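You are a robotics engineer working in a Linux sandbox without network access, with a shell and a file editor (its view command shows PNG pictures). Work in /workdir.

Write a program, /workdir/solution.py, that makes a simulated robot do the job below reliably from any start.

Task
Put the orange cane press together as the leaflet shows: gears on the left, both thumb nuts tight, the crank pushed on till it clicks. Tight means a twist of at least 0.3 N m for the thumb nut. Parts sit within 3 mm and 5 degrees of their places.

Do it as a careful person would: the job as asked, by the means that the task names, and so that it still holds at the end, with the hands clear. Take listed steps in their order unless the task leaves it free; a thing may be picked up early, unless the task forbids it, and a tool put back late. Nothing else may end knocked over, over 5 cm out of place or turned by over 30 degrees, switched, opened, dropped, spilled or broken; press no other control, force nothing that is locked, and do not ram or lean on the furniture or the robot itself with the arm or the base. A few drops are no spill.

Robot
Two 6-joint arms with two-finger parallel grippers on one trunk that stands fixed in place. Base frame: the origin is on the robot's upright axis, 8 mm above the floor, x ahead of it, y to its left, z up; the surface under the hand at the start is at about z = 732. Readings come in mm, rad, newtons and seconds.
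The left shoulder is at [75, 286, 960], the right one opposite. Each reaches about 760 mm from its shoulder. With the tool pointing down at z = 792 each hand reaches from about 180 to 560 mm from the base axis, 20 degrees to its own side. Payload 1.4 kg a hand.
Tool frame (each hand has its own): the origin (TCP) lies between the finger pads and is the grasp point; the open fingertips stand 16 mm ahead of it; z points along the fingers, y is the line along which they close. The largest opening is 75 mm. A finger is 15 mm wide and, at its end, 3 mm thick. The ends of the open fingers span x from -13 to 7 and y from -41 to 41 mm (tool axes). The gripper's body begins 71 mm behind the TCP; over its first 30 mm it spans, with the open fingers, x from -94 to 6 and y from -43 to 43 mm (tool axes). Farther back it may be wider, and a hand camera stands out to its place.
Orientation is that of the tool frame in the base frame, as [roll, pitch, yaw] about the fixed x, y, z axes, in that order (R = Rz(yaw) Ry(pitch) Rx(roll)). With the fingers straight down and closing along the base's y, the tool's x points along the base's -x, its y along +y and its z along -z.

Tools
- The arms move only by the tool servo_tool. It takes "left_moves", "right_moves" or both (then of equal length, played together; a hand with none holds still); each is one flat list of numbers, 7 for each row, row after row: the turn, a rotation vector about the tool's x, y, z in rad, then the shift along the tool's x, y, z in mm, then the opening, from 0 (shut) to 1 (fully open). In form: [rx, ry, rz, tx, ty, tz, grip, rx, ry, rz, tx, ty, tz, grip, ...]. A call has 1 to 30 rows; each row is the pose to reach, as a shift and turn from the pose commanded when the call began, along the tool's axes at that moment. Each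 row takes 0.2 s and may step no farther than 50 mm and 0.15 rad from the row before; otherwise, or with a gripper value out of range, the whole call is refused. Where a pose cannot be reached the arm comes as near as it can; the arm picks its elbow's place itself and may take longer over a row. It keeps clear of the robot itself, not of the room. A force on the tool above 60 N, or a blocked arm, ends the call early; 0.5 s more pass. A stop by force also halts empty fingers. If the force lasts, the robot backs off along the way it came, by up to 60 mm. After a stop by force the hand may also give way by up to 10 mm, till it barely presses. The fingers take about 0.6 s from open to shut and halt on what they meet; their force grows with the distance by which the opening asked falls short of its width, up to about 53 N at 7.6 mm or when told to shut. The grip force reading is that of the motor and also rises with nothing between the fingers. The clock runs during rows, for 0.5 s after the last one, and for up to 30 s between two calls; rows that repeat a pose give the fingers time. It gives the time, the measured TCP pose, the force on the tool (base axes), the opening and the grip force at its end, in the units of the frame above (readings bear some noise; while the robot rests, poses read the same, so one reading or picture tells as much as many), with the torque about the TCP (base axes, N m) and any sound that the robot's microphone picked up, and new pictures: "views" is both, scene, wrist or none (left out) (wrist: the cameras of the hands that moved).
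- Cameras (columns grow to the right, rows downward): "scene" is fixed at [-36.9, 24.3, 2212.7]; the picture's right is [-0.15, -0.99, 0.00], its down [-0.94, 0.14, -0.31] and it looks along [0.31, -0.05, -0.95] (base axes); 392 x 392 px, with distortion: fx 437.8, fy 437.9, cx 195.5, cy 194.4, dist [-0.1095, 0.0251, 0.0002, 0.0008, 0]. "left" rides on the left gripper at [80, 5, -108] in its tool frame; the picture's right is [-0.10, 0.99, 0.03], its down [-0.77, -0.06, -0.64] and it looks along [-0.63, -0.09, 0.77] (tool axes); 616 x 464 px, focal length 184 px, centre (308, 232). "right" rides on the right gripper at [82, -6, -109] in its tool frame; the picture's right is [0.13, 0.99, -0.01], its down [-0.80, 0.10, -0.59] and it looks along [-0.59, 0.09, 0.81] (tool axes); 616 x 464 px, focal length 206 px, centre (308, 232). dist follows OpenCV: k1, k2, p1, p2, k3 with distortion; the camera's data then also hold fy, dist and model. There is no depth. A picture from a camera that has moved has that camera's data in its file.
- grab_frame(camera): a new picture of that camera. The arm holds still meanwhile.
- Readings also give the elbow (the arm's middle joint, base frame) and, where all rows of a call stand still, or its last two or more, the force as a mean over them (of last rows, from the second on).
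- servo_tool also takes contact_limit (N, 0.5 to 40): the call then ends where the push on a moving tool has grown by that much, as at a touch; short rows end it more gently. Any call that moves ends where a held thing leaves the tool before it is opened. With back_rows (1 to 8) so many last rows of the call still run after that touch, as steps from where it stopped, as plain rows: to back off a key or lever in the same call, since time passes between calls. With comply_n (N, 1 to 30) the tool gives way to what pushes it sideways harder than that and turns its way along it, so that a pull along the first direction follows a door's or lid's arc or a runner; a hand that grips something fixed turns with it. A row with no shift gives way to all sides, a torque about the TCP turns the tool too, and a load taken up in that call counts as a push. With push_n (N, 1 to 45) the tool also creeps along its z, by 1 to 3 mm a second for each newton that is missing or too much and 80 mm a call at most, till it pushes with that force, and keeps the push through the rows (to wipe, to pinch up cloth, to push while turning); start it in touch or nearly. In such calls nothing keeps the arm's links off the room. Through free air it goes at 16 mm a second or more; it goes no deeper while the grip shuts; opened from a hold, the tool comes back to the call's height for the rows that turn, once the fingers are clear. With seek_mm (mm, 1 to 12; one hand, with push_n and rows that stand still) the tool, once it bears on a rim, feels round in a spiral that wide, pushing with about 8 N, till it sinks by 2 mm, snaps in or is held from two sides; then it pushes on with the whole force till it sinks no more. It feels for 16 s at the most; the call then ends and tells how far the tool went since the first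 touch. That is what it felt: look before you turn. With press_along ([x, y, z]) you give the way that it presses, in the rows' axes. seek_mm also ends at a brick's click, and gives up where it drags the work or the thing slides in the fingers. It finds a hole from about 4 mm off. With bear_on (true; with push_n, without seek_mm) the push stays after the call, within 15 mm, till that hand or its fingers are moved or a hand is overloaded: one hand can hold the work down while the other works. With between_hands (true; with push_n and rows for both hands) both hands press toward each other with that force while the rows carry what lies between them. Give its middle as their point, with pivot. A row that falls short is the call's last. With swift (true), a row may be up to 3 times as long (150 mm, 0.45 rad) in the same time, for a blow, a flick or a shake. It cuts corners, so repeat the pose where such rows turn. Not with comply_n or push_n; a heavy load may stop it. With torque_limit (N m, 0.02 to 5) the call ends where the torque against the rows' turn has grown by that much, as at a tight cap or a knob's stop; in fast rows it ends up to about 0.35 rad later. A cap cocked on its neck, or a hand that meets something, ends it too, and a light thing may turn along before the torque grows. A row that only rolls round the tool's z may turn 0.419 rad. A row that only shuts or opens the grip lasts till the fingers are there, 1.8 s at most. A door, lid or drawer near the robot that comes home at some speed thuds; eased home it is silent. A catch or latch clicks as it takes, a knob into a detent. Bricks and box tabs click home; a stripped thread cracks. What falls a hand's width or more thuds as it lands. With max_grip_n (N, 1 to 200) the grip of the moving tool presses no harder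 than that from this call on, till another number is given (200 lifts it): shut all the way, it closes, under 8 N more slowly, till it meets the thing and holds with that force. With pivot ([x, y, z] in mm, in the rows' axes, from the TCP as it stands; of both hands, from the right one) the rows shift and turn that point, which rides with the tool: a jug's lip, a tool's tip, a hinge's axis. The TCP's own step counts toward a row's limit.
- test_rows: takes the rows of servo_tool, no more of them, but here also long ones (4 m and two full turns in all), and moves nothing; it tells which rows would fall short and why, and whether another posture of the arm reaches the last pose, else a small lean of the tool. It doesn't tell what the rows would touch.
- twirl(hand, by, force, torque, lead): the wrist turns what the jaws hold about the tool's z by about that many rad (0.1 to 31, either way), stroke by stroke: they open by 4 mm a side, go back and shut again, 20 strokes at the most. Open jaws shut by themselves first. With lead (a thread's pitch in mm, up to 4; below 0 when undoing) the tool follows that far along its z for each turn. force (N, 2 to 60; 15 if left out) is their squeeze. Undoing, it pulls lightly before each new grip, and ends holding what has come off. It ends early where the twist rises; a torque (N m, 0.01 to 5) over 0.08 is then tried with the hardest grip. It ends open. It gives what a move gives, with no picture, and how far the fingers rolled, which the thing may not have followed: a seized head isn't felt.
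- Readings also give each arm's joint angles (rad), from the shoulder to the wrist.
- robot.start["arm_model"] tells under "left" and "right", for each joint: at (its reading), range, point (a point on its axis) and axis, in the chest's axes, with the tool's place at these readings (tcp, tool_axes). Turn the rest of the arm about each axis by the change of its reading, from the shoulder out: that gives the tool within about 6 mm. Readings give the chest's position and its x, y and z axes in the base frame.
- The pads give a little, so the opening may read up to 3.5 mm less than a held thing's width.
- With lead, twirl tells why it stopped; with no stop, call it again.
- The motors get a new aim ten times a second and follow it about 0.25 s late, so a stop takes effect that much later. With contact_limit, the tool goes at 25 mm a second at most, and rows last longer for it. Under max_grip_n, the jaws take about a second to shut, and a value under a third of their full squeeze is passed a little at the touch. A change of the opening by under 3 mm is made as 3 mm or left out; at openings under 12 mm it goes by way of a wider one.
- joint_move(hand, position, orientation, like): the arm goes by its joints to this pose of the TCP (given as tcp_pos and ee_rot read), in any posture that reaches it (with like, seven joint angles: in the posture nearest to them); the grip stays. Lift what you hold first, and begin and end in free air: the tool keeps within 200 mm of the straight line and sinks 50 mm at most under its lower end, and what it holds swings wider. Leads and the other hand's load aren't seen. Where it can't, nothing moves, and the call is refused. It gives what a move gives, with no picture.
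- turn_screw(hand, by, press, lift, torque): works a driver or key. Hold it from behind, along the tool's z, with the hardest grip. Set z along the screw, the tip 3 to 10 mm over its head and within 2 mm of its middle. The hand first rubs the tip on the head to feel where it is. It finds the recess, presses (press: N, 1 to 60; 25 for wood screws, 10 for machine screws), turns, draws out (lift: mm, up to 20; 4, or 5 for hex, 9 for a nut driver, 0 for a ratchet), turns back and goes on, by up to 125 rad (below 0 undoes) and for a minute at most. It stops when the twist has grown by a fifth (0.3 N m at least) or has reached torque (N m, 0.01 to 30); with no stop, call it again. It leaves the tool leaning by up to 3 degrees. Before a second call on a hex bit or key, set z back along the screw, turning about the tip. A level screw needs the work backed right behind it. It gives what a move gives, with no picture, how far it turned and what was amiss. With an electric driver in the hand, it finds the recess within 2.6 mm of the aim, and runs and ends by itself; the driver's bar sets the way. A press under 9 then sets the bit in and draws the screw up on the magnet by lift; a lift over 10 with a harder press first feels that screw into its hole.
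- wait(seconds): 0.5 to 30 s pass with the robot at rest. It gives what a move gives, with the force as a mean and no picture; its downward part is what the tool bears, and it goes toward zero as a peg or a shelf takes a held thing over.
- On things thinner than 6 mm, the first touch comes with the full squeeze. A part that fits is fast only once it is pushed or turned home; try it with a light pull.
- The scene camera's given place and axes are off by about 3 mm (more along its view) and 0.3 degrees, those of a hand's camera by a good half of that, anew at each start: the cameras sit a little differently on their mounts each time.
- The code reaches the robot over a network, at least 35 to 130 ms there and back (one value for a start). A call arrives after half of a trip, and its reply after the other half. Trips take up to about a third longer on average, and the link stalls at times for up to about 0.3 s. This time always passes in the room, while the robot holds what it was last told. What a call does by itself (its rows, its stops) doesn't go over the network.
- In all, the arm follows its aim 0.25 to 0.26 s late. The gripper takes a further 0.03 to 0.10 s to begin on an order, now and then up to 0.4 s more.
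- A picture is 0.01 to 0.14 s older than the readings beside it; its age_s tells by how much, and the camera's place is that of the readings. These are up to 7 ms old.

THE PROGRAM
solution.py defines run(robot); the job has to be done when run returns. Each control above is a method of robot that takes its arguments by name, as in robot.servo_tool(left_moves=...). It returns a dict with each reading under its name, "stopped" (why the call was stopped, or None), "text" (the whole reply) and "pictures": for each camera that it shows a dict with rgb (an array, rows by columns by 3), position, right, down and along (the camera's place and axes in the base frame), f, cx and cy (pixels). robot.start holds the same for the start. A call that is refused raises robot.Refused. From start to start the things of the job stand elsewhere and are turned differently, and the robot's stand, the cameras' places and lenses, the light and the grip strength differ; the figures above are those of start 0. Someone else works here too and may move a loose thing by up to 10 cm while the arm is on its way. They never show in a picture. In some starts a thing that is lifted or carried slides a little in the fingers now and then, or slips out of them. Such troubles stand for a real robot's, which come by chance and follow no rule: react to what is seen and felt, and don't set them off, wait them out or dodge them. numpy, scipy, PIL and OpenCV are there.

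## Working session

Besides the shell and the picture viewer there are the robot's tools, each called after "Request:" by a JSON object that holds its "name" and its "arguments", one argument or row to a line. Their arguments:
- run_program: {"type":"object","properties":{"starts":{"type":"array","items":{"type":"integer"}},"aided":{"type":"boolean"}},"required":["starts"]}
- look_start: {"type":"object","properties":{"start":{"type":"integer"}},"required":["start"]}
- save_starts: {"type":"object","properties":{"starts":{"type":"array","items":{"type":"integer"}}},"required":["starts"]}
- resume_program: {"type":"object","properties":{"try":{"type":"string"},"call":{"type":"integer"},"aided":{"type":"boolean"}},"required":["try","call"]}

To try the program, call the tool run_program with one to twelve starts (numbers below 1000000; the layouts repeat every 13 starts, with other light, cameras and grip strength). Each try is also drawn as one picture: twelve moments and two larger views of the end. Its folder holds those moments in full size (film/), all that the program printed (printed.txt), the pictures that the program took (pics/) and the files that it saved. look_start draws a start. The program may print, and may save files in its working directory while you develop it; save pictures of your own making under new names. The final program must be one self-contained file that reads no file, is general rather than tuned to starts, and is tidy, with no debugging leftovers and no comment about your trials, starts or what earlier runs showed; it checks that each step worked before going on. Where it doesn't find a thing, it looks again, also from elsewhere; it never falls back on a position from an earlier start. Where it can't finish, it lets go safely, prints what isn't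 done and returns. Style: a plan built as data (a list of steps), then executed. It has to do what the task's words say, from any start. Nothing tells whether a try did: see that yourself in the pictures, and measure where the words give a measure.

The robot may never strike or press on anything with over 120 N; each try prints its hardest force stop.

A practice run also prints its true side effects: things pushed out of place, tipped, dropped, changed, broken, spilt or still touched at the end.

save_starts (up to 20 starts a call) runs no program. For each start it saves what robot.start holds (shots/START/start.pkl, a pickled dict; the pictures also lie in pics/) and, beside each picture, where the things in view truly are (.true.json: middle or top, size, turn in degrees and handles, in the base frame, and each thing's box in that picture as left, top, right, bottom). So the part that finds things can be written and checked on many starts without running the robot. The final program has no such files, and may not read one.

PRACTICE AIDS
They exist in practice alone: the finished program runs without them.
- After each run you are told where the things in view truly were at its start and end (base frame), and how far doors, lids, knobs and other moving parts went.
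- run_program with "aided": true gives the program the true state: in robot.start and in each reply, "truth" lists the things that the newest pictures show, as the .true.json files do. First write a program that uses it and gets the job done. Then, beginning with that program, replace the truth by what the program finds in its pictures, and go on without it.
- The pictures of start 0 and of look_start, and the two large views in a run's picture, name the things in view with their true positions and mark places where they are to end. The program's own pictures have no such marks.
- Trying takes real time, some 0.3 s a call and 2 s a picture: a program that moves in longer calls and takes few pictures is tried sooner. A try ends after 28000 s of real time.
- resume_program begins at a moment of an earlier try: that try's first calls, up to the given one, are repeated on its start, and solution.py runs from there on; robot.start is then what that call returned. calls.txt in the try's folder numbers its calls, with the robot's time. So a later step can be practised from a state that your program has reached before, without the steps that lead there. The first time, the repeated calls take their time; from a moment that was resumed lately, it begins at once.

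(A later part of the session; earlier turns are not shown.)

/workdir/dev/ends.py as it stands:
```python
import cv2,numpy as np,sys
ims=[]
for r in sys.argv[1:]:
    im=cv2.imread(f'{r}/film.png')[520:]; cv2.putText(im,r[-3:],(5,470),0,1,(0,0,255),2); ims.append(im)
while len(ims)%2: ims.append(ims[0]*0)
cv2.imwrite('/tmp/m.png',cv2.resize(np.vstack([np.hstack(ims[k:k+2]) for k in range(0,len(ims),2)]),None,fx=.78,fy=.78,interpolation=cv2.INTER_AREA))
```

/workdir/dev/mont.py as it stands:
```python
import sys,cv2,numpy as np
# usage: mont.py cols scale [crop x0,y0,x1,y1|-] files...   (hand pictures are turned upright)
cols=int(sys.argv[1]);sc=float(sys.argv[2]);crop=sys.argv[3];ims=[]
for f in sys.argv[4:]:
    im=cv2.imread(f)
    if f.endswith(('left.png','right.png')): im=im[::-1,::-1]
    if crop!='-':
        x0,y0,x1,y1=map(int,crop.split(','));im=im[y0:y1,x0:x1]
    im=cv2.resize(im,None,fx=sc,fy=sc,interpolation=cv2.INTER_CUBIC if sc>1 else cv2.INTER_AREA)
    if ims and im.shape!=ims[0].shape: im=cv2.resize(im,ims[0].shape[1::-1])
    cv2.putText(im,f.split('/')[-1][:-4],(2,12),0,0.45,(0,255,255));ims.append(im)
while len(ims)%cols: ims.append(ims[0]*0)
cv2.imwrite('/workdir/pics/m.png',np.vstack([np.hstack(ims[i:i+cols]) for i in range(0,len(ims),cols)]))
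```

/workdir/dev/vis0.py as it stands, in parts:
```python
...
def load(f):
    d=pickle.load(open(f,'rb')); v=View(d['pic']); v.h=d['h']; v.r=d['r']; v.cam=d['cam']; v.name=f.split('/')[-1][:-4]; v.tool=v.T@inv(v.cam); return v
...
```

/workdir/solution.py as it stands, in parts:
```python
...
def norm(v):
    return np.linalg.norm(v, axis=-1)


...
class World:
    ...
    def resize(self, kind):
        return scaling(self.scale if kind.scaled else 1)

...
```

View /workdir/pics/m.png

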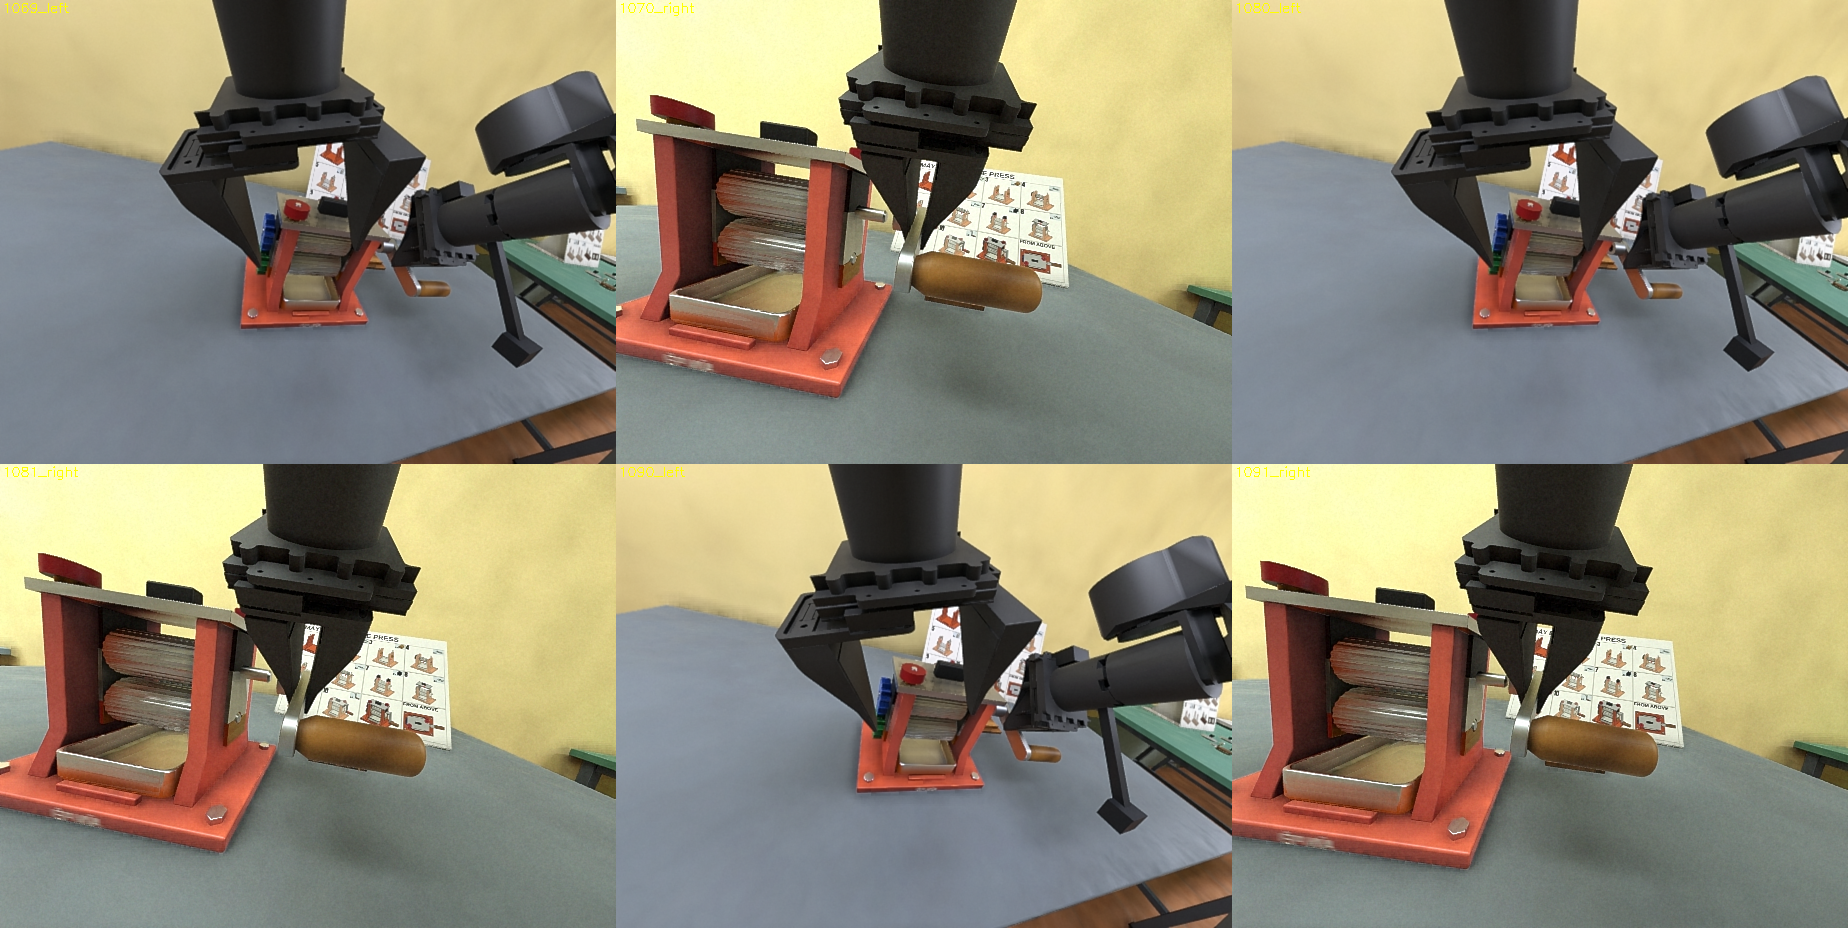

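Request:
{"name": "run_program", "arguments": {
  "starts": [561,562,563,564,565,567,568]
}}

```text
start 561: the program ran to its end; ended at 1955 s after 936 calls; force stops 0; side effects: none; picture: runs/085_start561/film.png
truly, at the start (base frame, mm): juice pan middle [382.0, -407.0, 744.0], turned -108.0 degrees; brass bearing middle [415.0, -296.0, 743.0], turned 163.0 degrees; brass bearing middle [495.0, 137.0, 743.0], turned 4.0 degrees; white bearing middle [374.0, 272.0, 756.0], turned -101.0 degrees; white bearing middle [528.0, 73.0, 756.0], turned -174.0 degrees; black bearing middle [348.0, -71.0, 749.0], turned -141.0 degrees; black bearing middle [564.0, 244.0, 749.0], turned 117.0 degrees; green gear roller middle [534.0, -355.0, 765.0], turned -161.0 degrees; blue gear roller middle [605.0, -374.0, 765.0], turned -160.0 degrees; top plate middle [672.0, -69.0, 747.0], turned 17.0 degrees; thumb nut middle [403.0, -140.0, 741.0], turned 49.0 degrees; thumb nut middle [392.0, 197.0, 741.0], turned -55.0 degrees; press crank middle [383.0, 66.0, 744.0], turned 33.0 degrees
truly, at the end (base frame, mm): juice pan middle [497.0, -153.0, 757.0], turned -96.0 degrees; brass bearing middle [490.0, -210.0, 791.0], turned 84.0 degrees; white bearing middle [490.0, -211.0, 826.0], turned -96.0 degrees; black bearing middle [490.0, -211.0, 867.0], turned 85.0 degrees; green gear roller middle [496.0, -143.0, 802.0], turned 174.0 degrees; blue gear roller middle [496.0, -158.0, 850.0], turned -6.0 degrees; top plate middle [497.0, -151.0, 901.0], turned 84.0 degrees; thumb nut middle [472.0, -88.0, 903.0], turned -14.0 degrees; thumb nut middle [519.0, -214.0, 903.0], turned 165.0 degrees; press crank middle [482.0, -280.0, 810.0],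 turned 174.0 degrees
green gear roller: the green gear roller did not go in
blue gear roller: the blue gear roller did not go in
The press is put together.

start 562: the program ran to its end; ended at 1965 s after 976 calls; force stops 0; side effects: none; picture: runs/085_start562/film.png
truly, at the start (base frame, mm): juice pan middle [394.0, -353.0, 749.0], turned -89.0 degrees; brass bearing middle [683.0, 176.0, 748.0], turned 147.0 degrees; brass bearing middle [315.0, 195.0, 748.0], turned -114.0 degrees; white bearing middle [499.0, 360.0, 760.0], turned 79.0 degrees; white bearing middle [393.0, 287.0, 760.0], turned -175.0 degrees; black bearing middle [621.0, 315.0, 754.0], turned -108.0 degrees; black bearing middle [400.0, 215.0, 754.0], turned -39.0 degrees; green gear roller middle [542.0, -333.0, 770.0], turned -68.0 degrees; blue gear roller middle [596.0, -289.0, 770.0], turned -52.0 degrees; top plate middle [524.0, 78.0, 752.0], turned -25.0 degrees; thumb nut middle [342.0, -91.0, 745.0], turned 83.0 degrees; thumb nut middle [384.0, -185.0, 745.0], turned 97.0 degrees; press crank middle [331.0, 56.0, 749.0], turned 37.0 degrees; roller rest middle [569.0, -311.0, 745.0], turned -39.0 degrees; press leaflet middle [840.0, -264.0, 870.0], turned -89.0 degrees
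truly, at the end (base frame, mm): juice pan middle [466.0, -94.0, 760.0], turned -87.0 degrees; brass bearing middle [470.0, -151.0, 793.0], turned 93.0 degrees; white bearing middle [469.0, -151.0, 826.0], turned 93.0 degrees; black bearing middle [469.0, -151.0, 866.0], turned 93.0 degrees; green gear roller middle [467.0, -89.0, 803.0], turned -177.0 degrees; blue gear roller middle [467.0, -103.0, 849.0], turned 3.0 degrees; top plate middle [466.0, -93.0, 898.0], turned -87.0 degrees; thumb nut middle [498.0, -149.0, 900.0], turned 101.0 degrees; thumb nut middle [435.0, -38.0, 900.0], turned 174.0 degrees; press crank middle [473.0, -219.0, 811.0], turned 5.0 degrees
crank: the fingers did not get to the crank
The press is put together.

start 563: the program ran to its end; ended at 1814 s after 882 calls; force stops 0; side effects: none; picture: runs/085_start563/film.png
truly, at the start (base frame, mm): juice pan middle [250.0, 247.0, 751.0], turned -103.0 degrees; brass bearing middle [562.0, 362.0, 750.0], turned -164.0 degrees; brass bearing middle [245.0, -30.0, 750.0], turned 150.0 degrees; white bearing middle [459.0, 44.0, 762.0], turned -64.0 degrees; white bearing middle [475.0, 311.0, 762.0], turned 11.0 degrees; black bearing middle [370.0, 389.0, 756.0], turned -112.0 degrees; black bearing middle [437.0, 242.0, 756.0], turned -43.0 degrees; green gear roller middle [361.0, -184.0, 771.0], turned -90.0 degrees; blue gear roller middle [432.0, -172.0, 771.0], turned -104.0 degrees; top plate middle [588.0, 159.0, 754.0], turned -86.0 degrees; thumb nut middle [233.0, 161.0, 748.0], turned -133.0 degrees; thumb nut middle [215.0, 37.0, 748.0], turned -88.0 degrees; press crank middle [226.0, -142.0, 751.0], turned -178.0 degrees; roller rest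 middle [396.0, -178.0, 749.0], turned -70.0 degrees; press leaflet middle [684.0, -200.0, 873.0], turned -85.0 degrees
truly, at the end (base frame, mm): juice pan middle [354.0, 60.0, 762.0], turned 89.0 degrees; brass bearing middle [353.0, 4.0, 793.0], turned 89.0 degrees; brass bearing middle [355.0, 113.0, 793.0], turned 89.0 degrees; white bearing middle [355.0, 113.0, 826.0], turned -91.0 degrees; white bearing middle [353.0, 4.0, 826.0], turned 89.0 degrees; black bearing middle [353.0, 4.0, 863.0], turned -91.0 degrees; black bearing middle [355.0, 113.0, 863.0], turned -91.0 degrees; green gear roller middle [354.0, 66.0, 804.0], turned 179.0 degrees; blue gear roller middle [354.0, 51.0, 847.0], turned -1.0 degrees; top plate middle [355.0, 60.0, 894.0], turned -91.0 degrees; thumb nut middle [380.0, 4.0, 895.0], turned -14.0 degrees; thumb nut middle [328.0, 114.0, 895.0], turned 174.0 degrees; press crank middle [352.0, -61.0, 811.0], turned 0.0 degrees
right brass bearing: the left arm stopped short: stopped in row 6 (left hand): the held thing left the tool; the commanded pose is now the measured one
right thumb nut: the nut did not go down tight
crank: the crank did not click
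The press is put together.

start 564: the program ran to its end; ended at 2341 s after 1196 calls; force stops 0; side effects: none; picture: runs/085_start564/film.png
truly, at the start (base frame, mm): juice pan middle [380.0, 173.0, 756.0], turned 179.0 degrees; brass bearing middle [378.0, 307.0, 755.0], turned -67.0 degrees; brass bearing middle [283.0, 176.0, 755.0], turned 161.0 degrees; white bearing middle [367.0, 365.0, 768.0], turned 174.0 degrees; white bearing middle [711.0, 255.0, 768.0], turned -74.0 degrees; black bearing middle [478.0, 282.0, 761.0], turned 88.0 degrees; black bearing middle [297.0, 262.0, 761.0], turned 5.0 degrees; green gear roller middle [558.0, -261.0, 779.0], turned -43.0 degrees; blue gear roller middle [619.0, -219.0, 779.0], turned -48.0 degrees; top plate middle [636.0, 133.0, 759.0], turned 65.0 degrees; thumb nut middle [353.0, 18.0, 753.0], turned 94.0 degrees; thumb nut middle [315.0, -142.0, 753.0], turned -105.0 degrees; press crank middle [370.0, -266.0, 756.0], turned 170.0 degrees; roller rest middle [588.0, -240.0, 753.0], turned -44.0 degrees; press leaflet middle [831.0, -233.0, 876.0], turned -79.0 degrees
truly, at the end (base frame, mm): juice pan middle [481.0, -40.0, 769.0], turned 90.0 degrees; brass bearing middle [482.0, -99.0, 803.0], turned -89.0 degrees; white bearing middle [481.0, -100.0, 838.0], turned 91.0 degrees; black bearing middle [481.0, -100.0, 880.0], turned -89.0 degrees; green gear roller middle [482.0, -32.0, 814.0], turned -179.0 degrees; blue gear roller middle [479.0, -44.0, 862.0], turned 1.0 degrees; top plate middle [480.0, -39.0, 914.0], turned 91.0 degrees; thumb nut middle [449.0, 21.0, 916.0], turned -144.0 degrees; thumb nut middle [512.0, -99.0, 916.0], turned -52.0 degrees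; press crank middle [471.0, -168.0, 824.0], turned -179.0 degrees
juice pan: the juice pan did not sit right
juice pan: the juice pan did not sit right
The press is put together.

start 565: the program ran to its end; ended at 2097 s after 1046 calls; force stops 0; side effects: none; picture: runs/085_start565/film.png
truly, at the start (base frame, mm): juice pan middle [328.0, -7.0, 761.0], turned 1.0 degrees; brass bearing middle [438.0, -123.0, 760.0], turned 162.0 degrees; brass bearing middle [215.0, 49.0, 760.0], turned 63.0 degrees; white bearing middle [459.0, 190.0, 773.0], turned -150.0 degrees; white bearing middle [535.0, 99.0, 773.0], turned -27.0 degrees; black bearing middle [483.0, -219.0, 766.0], turned 139.0 degrees; black bearing middle [386.0, 227.0, 766.0], turned -26.0 degrees; green gear roller middle [672.0, -203.0, 784.0], turned -48.0 degrees; blue gear roller middle [733.0, -167.0, 784.0], turned -50.0 degrees; top plate middle [607.0, 241.0, 764.0], turned 101.0 degrees; thumb nut middle [237.0, 156.0, 758.0], turned -132.0 degrees; thumb nut middle [345.0, 326.0, 758.0], turned 88.0 degrees; press crank middle [579.0, -331.0, 761.0], turned -119.0 degrees; roller rest middle [702.0, -185.0, 758.0], turned -49.0 degrees
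truly, at the end (base frame, mm): juice pan middle [513.0, -37.0, 774.0], turned -48.0 degrees; brass bearing middle [472.0, 7.0, 807.0], turned 132.0 degrees; brass bearing middle [552.0, -81.0, 807.0], turned -48.0 degrees; white bearing middle [552.0, -81.0, 843.0], turned 132.0 degrees; white bearing middle [472.0, 7.0, 843.0], turned -48.0 degrees; black bearing middle [472.0, 7.0, 884.0], turned 132.0 degrees; black bearing middle [552.0, -81.0, 884.0], turned -47.0 degrees; green gear roller middle [508.0, -33.0, 818.0], turned -137.0 degrees; blue gear roller middle [517.0, -42.0, 866.0], turned 42.0 degrees; top plate middle [513.0, -37.0, 918.0], turned 132.0 degrees; thumb nut middle [450.0, -13.0, 919.0], turned 15.0 degrees; thumb nut middle [574.0, -61.0, 919.0], turned 20.0 degrees; press crank middle [599.0, -133.0, 827.0], turned -138.0 degrees
The press is put together.

start 567: the program ran to its end; ended at 1728 s after 840 calls; force stops 0; side effects: none; picture: runs/085_start567/film.png
truly, at the start (base frame, mm): juice pan middle [278.0, 196.0, 745.0], turned -96.0 degrees; brass bearing middle [316.0, 488.0, 744.0], turned -47.0 degrees; brass bearing middle [462.0, 275.0, 744.0], turned -85.0 degrees; white bearing middle [387.0, 391.0, 756.0], turned -156.0 degrees; white bearing middle [427.0, 116.0, 756.0], turned -81.0 degrees; black bearing middle [315.0, 40.0, 750.0], turned 46.0 degrees; black bearing middle [481.0, 147.0, 750.0], turned -150.0 degrees; green gear roller middle [474.0, -254.0, 766.0], turned -71.0 degrees; blue gear roller middle [546.0, -240.0, 766.0], turned -68.0 degrees; top plate middle [647.0, 164.0, 748.0], turned -32.0 degrees; thumb nut middle [245.0, 92.0, 742.0], turned -104.0 degrees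; thumb nut middle [302.0, -65.0, 742.0], turned -159.0 degrees; press crank middle [281.0, -199.0, 745.0], turned 175.0 degrees; roller rest middle [510.0, -247.0, 742.0], turned -68.0 degrees; press leaflet middle [749.0, -223.0, 866.0], turned -98.0 degrees
truly, at the end (base frame, mm): juice pan middle [420.0, -10.0, 757.0], turned 90.0 degrees; brass bearing middle [419.0, -66.0, 789.0], turned -91.0 degrees; brass bearing middle [421.0, 47.0, 789.0], turned -91.0 degrees; white bearing middle [420.0, -67.0, 822.0], turned -90.0 degrees; white bearing middle [421.0, 47.0, 822.0], turned -90.0 degrees; black bearing middle [421.0, 47.0, 861.0], turned -90.0 degrees; black bearing middle [420.0, -67.0, 861.0], turned -90.0 degrees; green gear roller middle [421.0, -3.0, 799.0], turned 179.0 degrees; blue gear roller middle [420.0, -16.0, 845.0], turned 0.0 degrees; top plate middle [421.0, -10.0, 894.0], turned -91.0 degrees; thumb nut middle [448.0, -67.0, 895.0], turned 162.0 degrees; thumb nut middle [392.0, 47.0, 895.0], turned -44.0 degrees; press crank middle [420.0, -133.0, 807.0], turned 180.0 degrees
left black bearing: the left arm stopped short: stopped in row 17 (left hand): the held thing left the tool; the commanded pose is now the measured one
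The press is put together.

start 568: the program ran to its end; ended at 1972 s after 1046 calls; force stops 0; side effects: none; picture: runs/085_start568/film.png
truly, at the start (base frame, mm): juice pan middle [426.0, 135.0, 742.0], turned -93.0 degrees; brass bearing middle [416.0, -86.0, 741.0], turned 40.0 degrees; brass bearing middle [420.0, -186.0, 741.0], turned 77.0 degrees; white bearing middle [347.0, 337.0, 753.0], turned -119.0 degrees; white bearing middle [565.0, 142.0, 753.0], turned -179.0 degrees; black bearing middle [405.0, 265.0, 747.0], turned -167.0 degrees; black bearing middle [346.0, 240.0, 747.0], turned 87.0 degrees; green gear roller middle [524.0, -278.0, 763.0], turned -87.0 degrees; blue gear roller middle [599.0, -283.0, 763.0], turned -84.0 degrees; top plate middle [676.0, 46.0, 745.0], turned 104.0 degrees; thumb nut middle [385.0, -12.0, 739.0], turned 175.0 degrees; thumb nut middle [437.0, 410.0, 739.0], turned -91.0 degrees; press crank middle [392.0, -310.0, 742.0], turned 172.0 degrees
truly, at the end (base frame, mm): juice pan middle [517.0, -74.0, 754.0], turned -86.0 degrees; brass bearing middle [512.0, -16.0, 786.0], turned 94.0 degrees; brass bearing middle [520.0, -130.0, 786.0], turned 94.0 degrees; white bearing middle [520.0, -130.0, 820.0], turned -86.0 degrees; white bearing middle [512.0, -16.0, 820.0], turned -86.0 degrees; black bearing middle [512.0, -16.0, 859.0], turned -86.0 degrees; black bearing middle [520.0, -130.0, 859.0], turned 94.0 degrees; green gear roller middle [515.0, -67.0, 797.0], turned -176.0 degrees; blue gear roller middle [516.0, -78.0, 842.0], turned 4.0 degrees; top plate middle [517.0, -72.0, 891.0], turned 94.0 degrees; thumb nut middle [483.0, -18.0, 893.0], turned -76.0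 degrees; thumb nut middle [548.0, -128.0, 893.0], turned -58.0 degrees; press crank middle [525.0, -194.0, 805.0], turned 5.0 degrees
The press is put together.
```

```bash
cd /workdir && python3 dev/ends.py runs/085_*; F=""; for s in 561 562 564 563; do d=runs/085_start$s/pics; F="$F $d/$(ls $d | grep left.png | sort -n | tail -1) $d/$(ls $d | grep right.png | sort -n | tail -1)"; done; python3 dev/mont.py 4 0.8 - $F; sed -n 285,328p src/p9_work.py
```

```text
        on_way, stops, snags = self.enter(hand, thing, step, release), [*step.stops, drop], 0
        while snags < 3:
            hand.feel(between(hand.pose(), on_way(stops[0]) @ inv(thing.place.value), 3))
            left = self.way_left(thing, step) + 2
            if left > stops[0] + 8:
                snags, stops[-1] = snags + 1, step.drops.max()
            else:
                left = stops.pop(0)
                if not stops:
                    step.let_go(self, hand, thing, on_way(drop))
                    return self.leave(hand, thing, step, way)
            with contextlib.suppress(Setback):
                self.look_at_load(thing)
            hand.settle(on_way(left), tolerance(0.8, 0.7, 2.5, 1.0), thing.place.value, self.world.frame.pose(), 5)
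        hand.slide(on_way(step.entry + step.hover) @ inv(thing.place.value))
        raise Setback(f"the {thing.kind.name} did not go in")

    def push_on(self, hand, thing, step, release):
        """Slides the held crank onto its shaft and pushes ever harder till it clicks.

        A light pull tries it; then light pushes bring the roller back to the middle of its play.
        """
        def left_after(*forces):
            for force in forces:
                hand.push(force * inwards, hub)
            return self.way_left(thing, step)

        on_way, clicks = self.enter(hand, thing, step, release), hand.clicks
        inwards, hub = -self.world.frame.pose()[:3, :3] @ step.direction, thing.place.value
        for force, (x, z) in zip(range(3, 60, 3), np.vstack([0 * GROPING[:6], 6 * GROPING])):
            if hand.clicks == clicks and (force < 10 or self.way_left(thing, step) < 6):
                hand.push(force * inwards, hub @ shift(x, 0, z))
        innermost, pulled = left_after(10, 4, 0), left_after(-3, -4)
        if hand.clicks == clicks or pulled > 11:
            hand.feel(between(hand.pose(), on_way(step.entry + step.hover) @ inv(hub), 4))
            if self.way_left(thing, step) > step.entry:
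                raise Setback(f"the {thing.kind.name} did not click")
        for force in np.arange(1.2, 6, 0.2):
            if left_after(force, 0) < innermost + 0.6 * ROLLER_PLAY:
                break
        thing.fitted = True
        hand.release(12)
        self.leave(hand, thing, step, -50 * hand.pose()[:3, 2])
```

View /tmp/m.png

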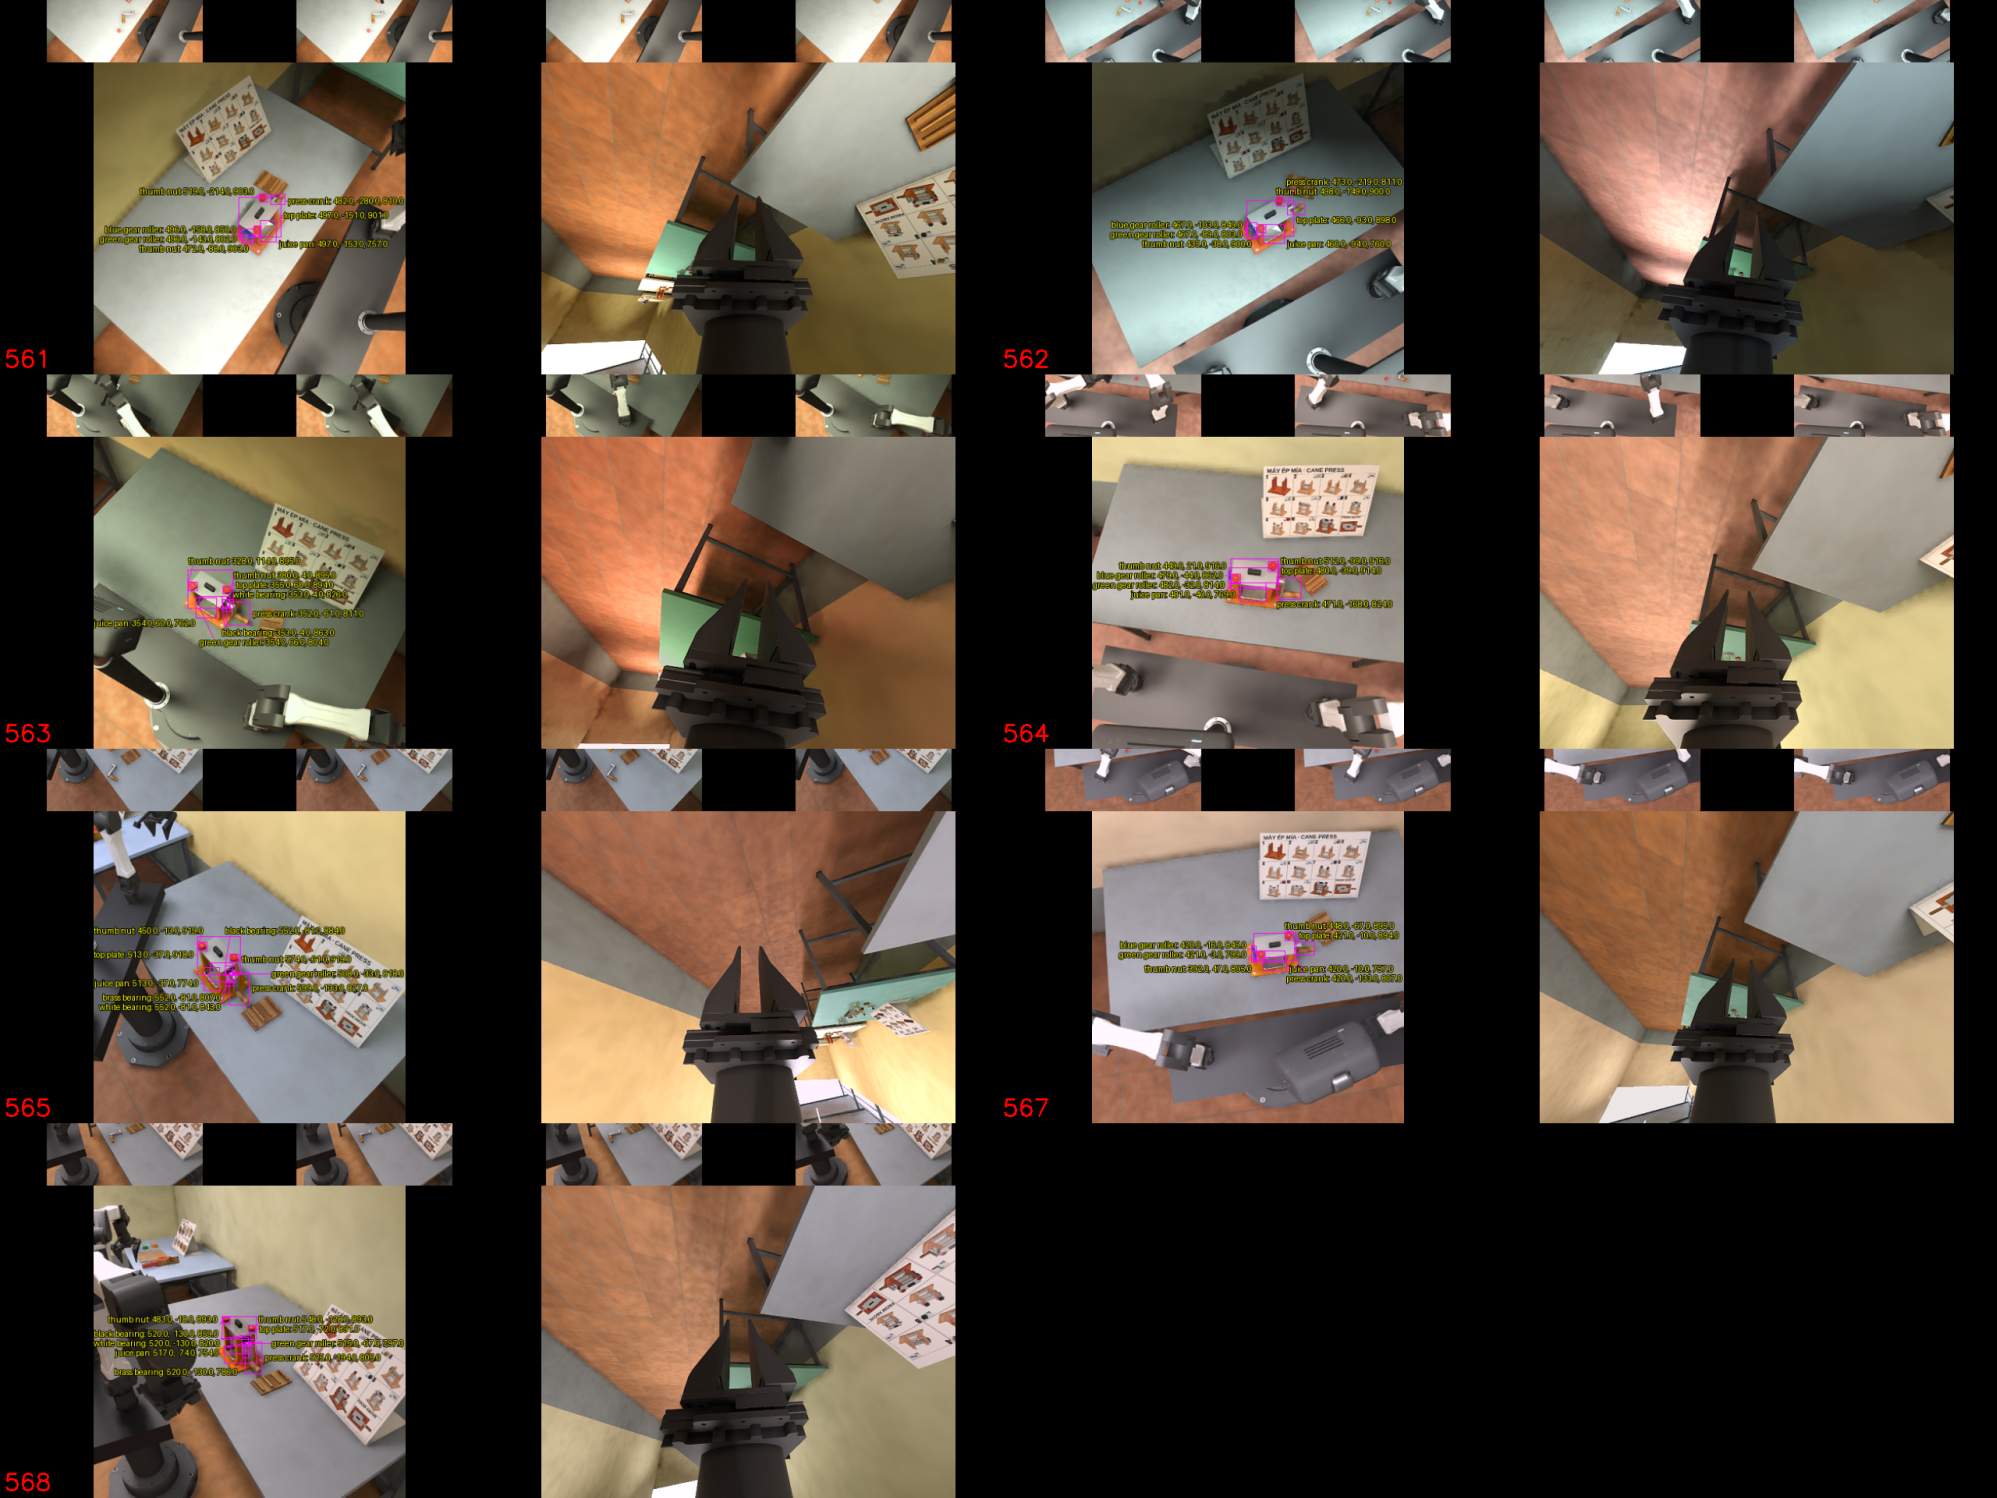

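View /workdir/pics/m.png

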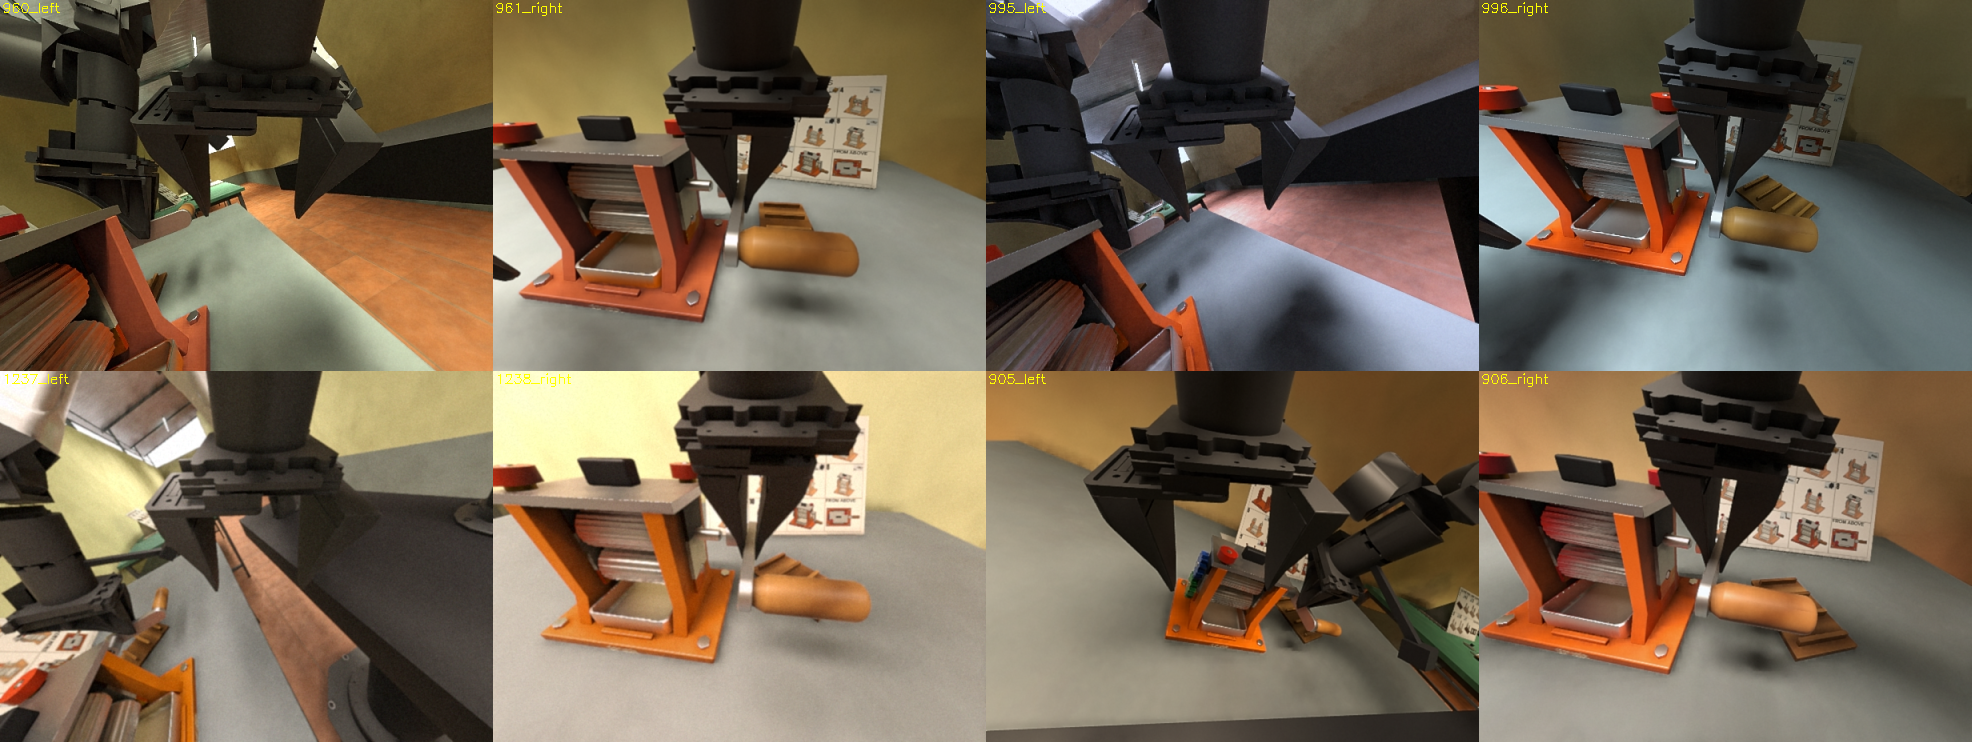

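```bash
cd /workdir && cmp solution.py dev/solution_084.py && cmp solution.py runs/085_start568/solution.py && echo "solution.py is the tested file"; python3 - <<'EOF'
import numpy as np
# start: yaw, pan(x,y,yaw), green, blue, plate, nut, nut, crank, bearings...
D={556:(6,(501,-140,-81),(500,-132),(501,-146,857),(502,-140),(467,-89),(534,-192),(514,-258,821)),
557:(7,(471,-20,95),(471,-14),(474,-27,861),(473,-21),(509,-76),(436,35),(488,-148,822)),
558:(-3,(439,-100,-93),(439,-92),(438,-106,847),(437,-101),(411,-39),(464,-161),(431,-228,808)),
559:(-2,(457,-156,-91),(456,-147),(456,-160,841),(457,-153),(430,-98),(482,-211),(452,-275,805)),
560:(4,(473,-135,94),(473,-131),(475,-141,859),(474,-137),(506,-190),(443,-83),(484,-255,822)),
566:(-4,(402,-166,-94),(402,-160),(402,-173,841),(403,-166),(425,-223),(379,-111),(395,-284,805)),
561:(-6,(497,-153,-96),(496,-143),(496,-158,850),(497,-151),(472,-88),(519,-214),(482,-280,810)),
562:(3,(466,-94,-87),(467,-89),(467,-103,849),(466,-93),(498,-149),(435,-38),(473,-219,811)),
563:(-1,(354,60,89),(354,66),(354,51,847),(355,60),(380,4),(328,114),(352,-61,811)),
564:(1,(481,-40,90),(482,-32),(479,-44,862),(480,-39),(449,21),(512,-99),(471,-168,824)),
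565:(42,(513,-37,-48),(508,-33),(517,-42,866),(513,-37),(450,-13),(574,-61),(599,-133,827)),
567:(-.5,(420,-10,90),(421,-3),(420,-16,845),(421,-10),(448,-67),(392,47),(420,-133,807)),
568:(4,(517,-74,-86),(515,-67),(516,-78,842),(517,-72),(483,-18),(548,-128),(525,-194,805))}
for k,(y,p,g,b,pl,n1,n2,c) in D.items():
    m=(np.array(n1)+n2)/2; s=np.linalg.norm(np.subtract(n1,n2))/np.hypot(58,116); a=np.radians(y); R=np.array([[np.cos(a),np.sin(a)],[-np.sin(a),np.cos(a)]])
    f=lambda v,o=0: np.linalg.norm(R@(np.array(v[:2])-m)-(0,o*s))
    cb=R@(np.array(c[:2])-b[:2])
    print(k,f's {s:.3f} pan {f(p):.1f}mm {(p[2]-y+45)%90-45:.0f}deg green {f(g,7.75):.1f} blue {f(b,-6):.1f} plate {f(pl):.1f} crank along shaft {cb[1]/s:.1f} swing {np.degrees(np.arctan2(cb[0],b[2]-c[2])):.0f}deg')
EOF
cat runs/08[45]_*/printed.txt | sed 's/stopped in row.*the held/the held/' | sed 's/^[^:]*: //' | sed 's/the \(left\|right\) arm//' | sort | uniq -c; grep -l "left the tool" runs/08[45]_*/printed.txt | wc -l
python3 - <<'EOF'
import json,glob,numpy as np,cv2
out=[]
for s,p,t in ((561,(502,-91,835),None),(562,(463,-37,835),None),(564,(480,22,845),None)):
    fs=sorted(glob.glob(f'/workdir/runs/085_start{s}/pics/*t.json'),key=lambda f:int(f.split('/')[-1].split('_')[0]))
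    n=int(fs[-1].split('/')[-1].split('_')[0]); c=[]
    for f in fs:
        i=int(f.split('/')[-1].split('_')[0]); d=json.load(open(f)); v=np.array(p)-d['position']
        z=v@d['along']; u=(d['cx']+d['f']*(v@d['right'])/z, d['cy']+d['f']*(v@d['down'])/z)
        if i>.62*n and z>60 and 70<u[0]<546 and 70<u[1]<300 and v[1]<-40 and np.linalg.norm(v)<330: c.append((f,u,i))
    print(s,n,len(c))
    row=[]
    for f,u,i in [c[j] for j in np.linspace(0,len(c)-1,6).astype(int)] if c else []:
        im=cv2.imread(f[:-4]+'png'); x,y=map(int,u); im=cv2.resize(im[y-70:y+70,x-70:x+70][::-1,::-1],(320,320),interpolation=cv2.INTER_CUBIC); im=(255*(im/255)**.7).astype(np.uint8); cv2.putText(im,f'{s} {i}',(3,15),0,.55,(0,255,255)); row.append(im)
    if row: out.append(np.hstack(row))
cv2.imwrite('/tmp/l.png',np.vstack(out))
EOF
```

```text
solution.py is the tested file
556 s 0.947 pan 0.7mm 3deg green 1.2 blue 0.2 plate 1.6 crank along shaft -119.0 swing 2deg
557 s 1.024 pan 1.6mm -2deg green 1.5 blue 0.9 plate 0.7 crank along shaft -118.9 swing -1deg
558 s 1.026 pan 1.5mm 0deg green 1.1 blue 0.8 plate 1.1 crank along shaft -119.1 swing -1deg
559 s 0.959 pan 1.8mm 1deg green 0.3 blue 0.3 plate 1.8 crank along shaft -120.0 swing 0deg
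560 s 0.957 pan 2.1mm 0deg green 2.1 blue 1.2 plate 0.7 crank along shaft -119.4 swing 2deg
566 s 0.934 pan 1.0mm 0deg green 0.5 blue 0.6 plate 1.4 crank along shaft -119.1 swing 1deg
561 s 1.037 pan 2.5mm 0deg green 0.3 blue 1.4 plate 1.5 crank along shaft -118.4 swing -2deg
562 s 0.984 pan 0.7mm 0deg green 3.2 blue 3.6 plate 0.7 crank along shaft -118.0 swing -0deg
563 s 0.938 pan 1.0mm 0deg green 0.3 blue 2.4 plate 1.4 crank along shaft -119.4 swing -0deg
564 s 1.045 pan 1.1mm -1deg green 2.0 blue 2.0 plate 0.5 crank along shaft -118.5 swing -15deg
565 s 1.025 pan 1.0mm 0deg green 2.3 blue 1.0 plate 1.0 crank along shaft -119.5 swing 0deg
567 s 0.979 pan 0.0mm 0deg green 1.1 blue 0.1 plate 1.0 crank along shaft -119.5 swing 2deg
568 s 0.985 pan 1.8mm 0deg green 1.6 blue 0.9 plate 1.8 crank along shaft -118.1 swing 1deg
     10  stopped short: the held thing left the tool; the commanded pose is now the measured one
     13 The press is put together.
      2 the blue gear roller did not go in
      2 the brass bearing is not where it was
      1 the crank did not click
      1 the fingers did not get to the crank
      1 the green gear roller did not go in
      5 the juice pan did not sit right
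      2 the nut did not go down tight
      1 the top plate did not go in
6
561 961 0
562 996 2
564 1238 2
```

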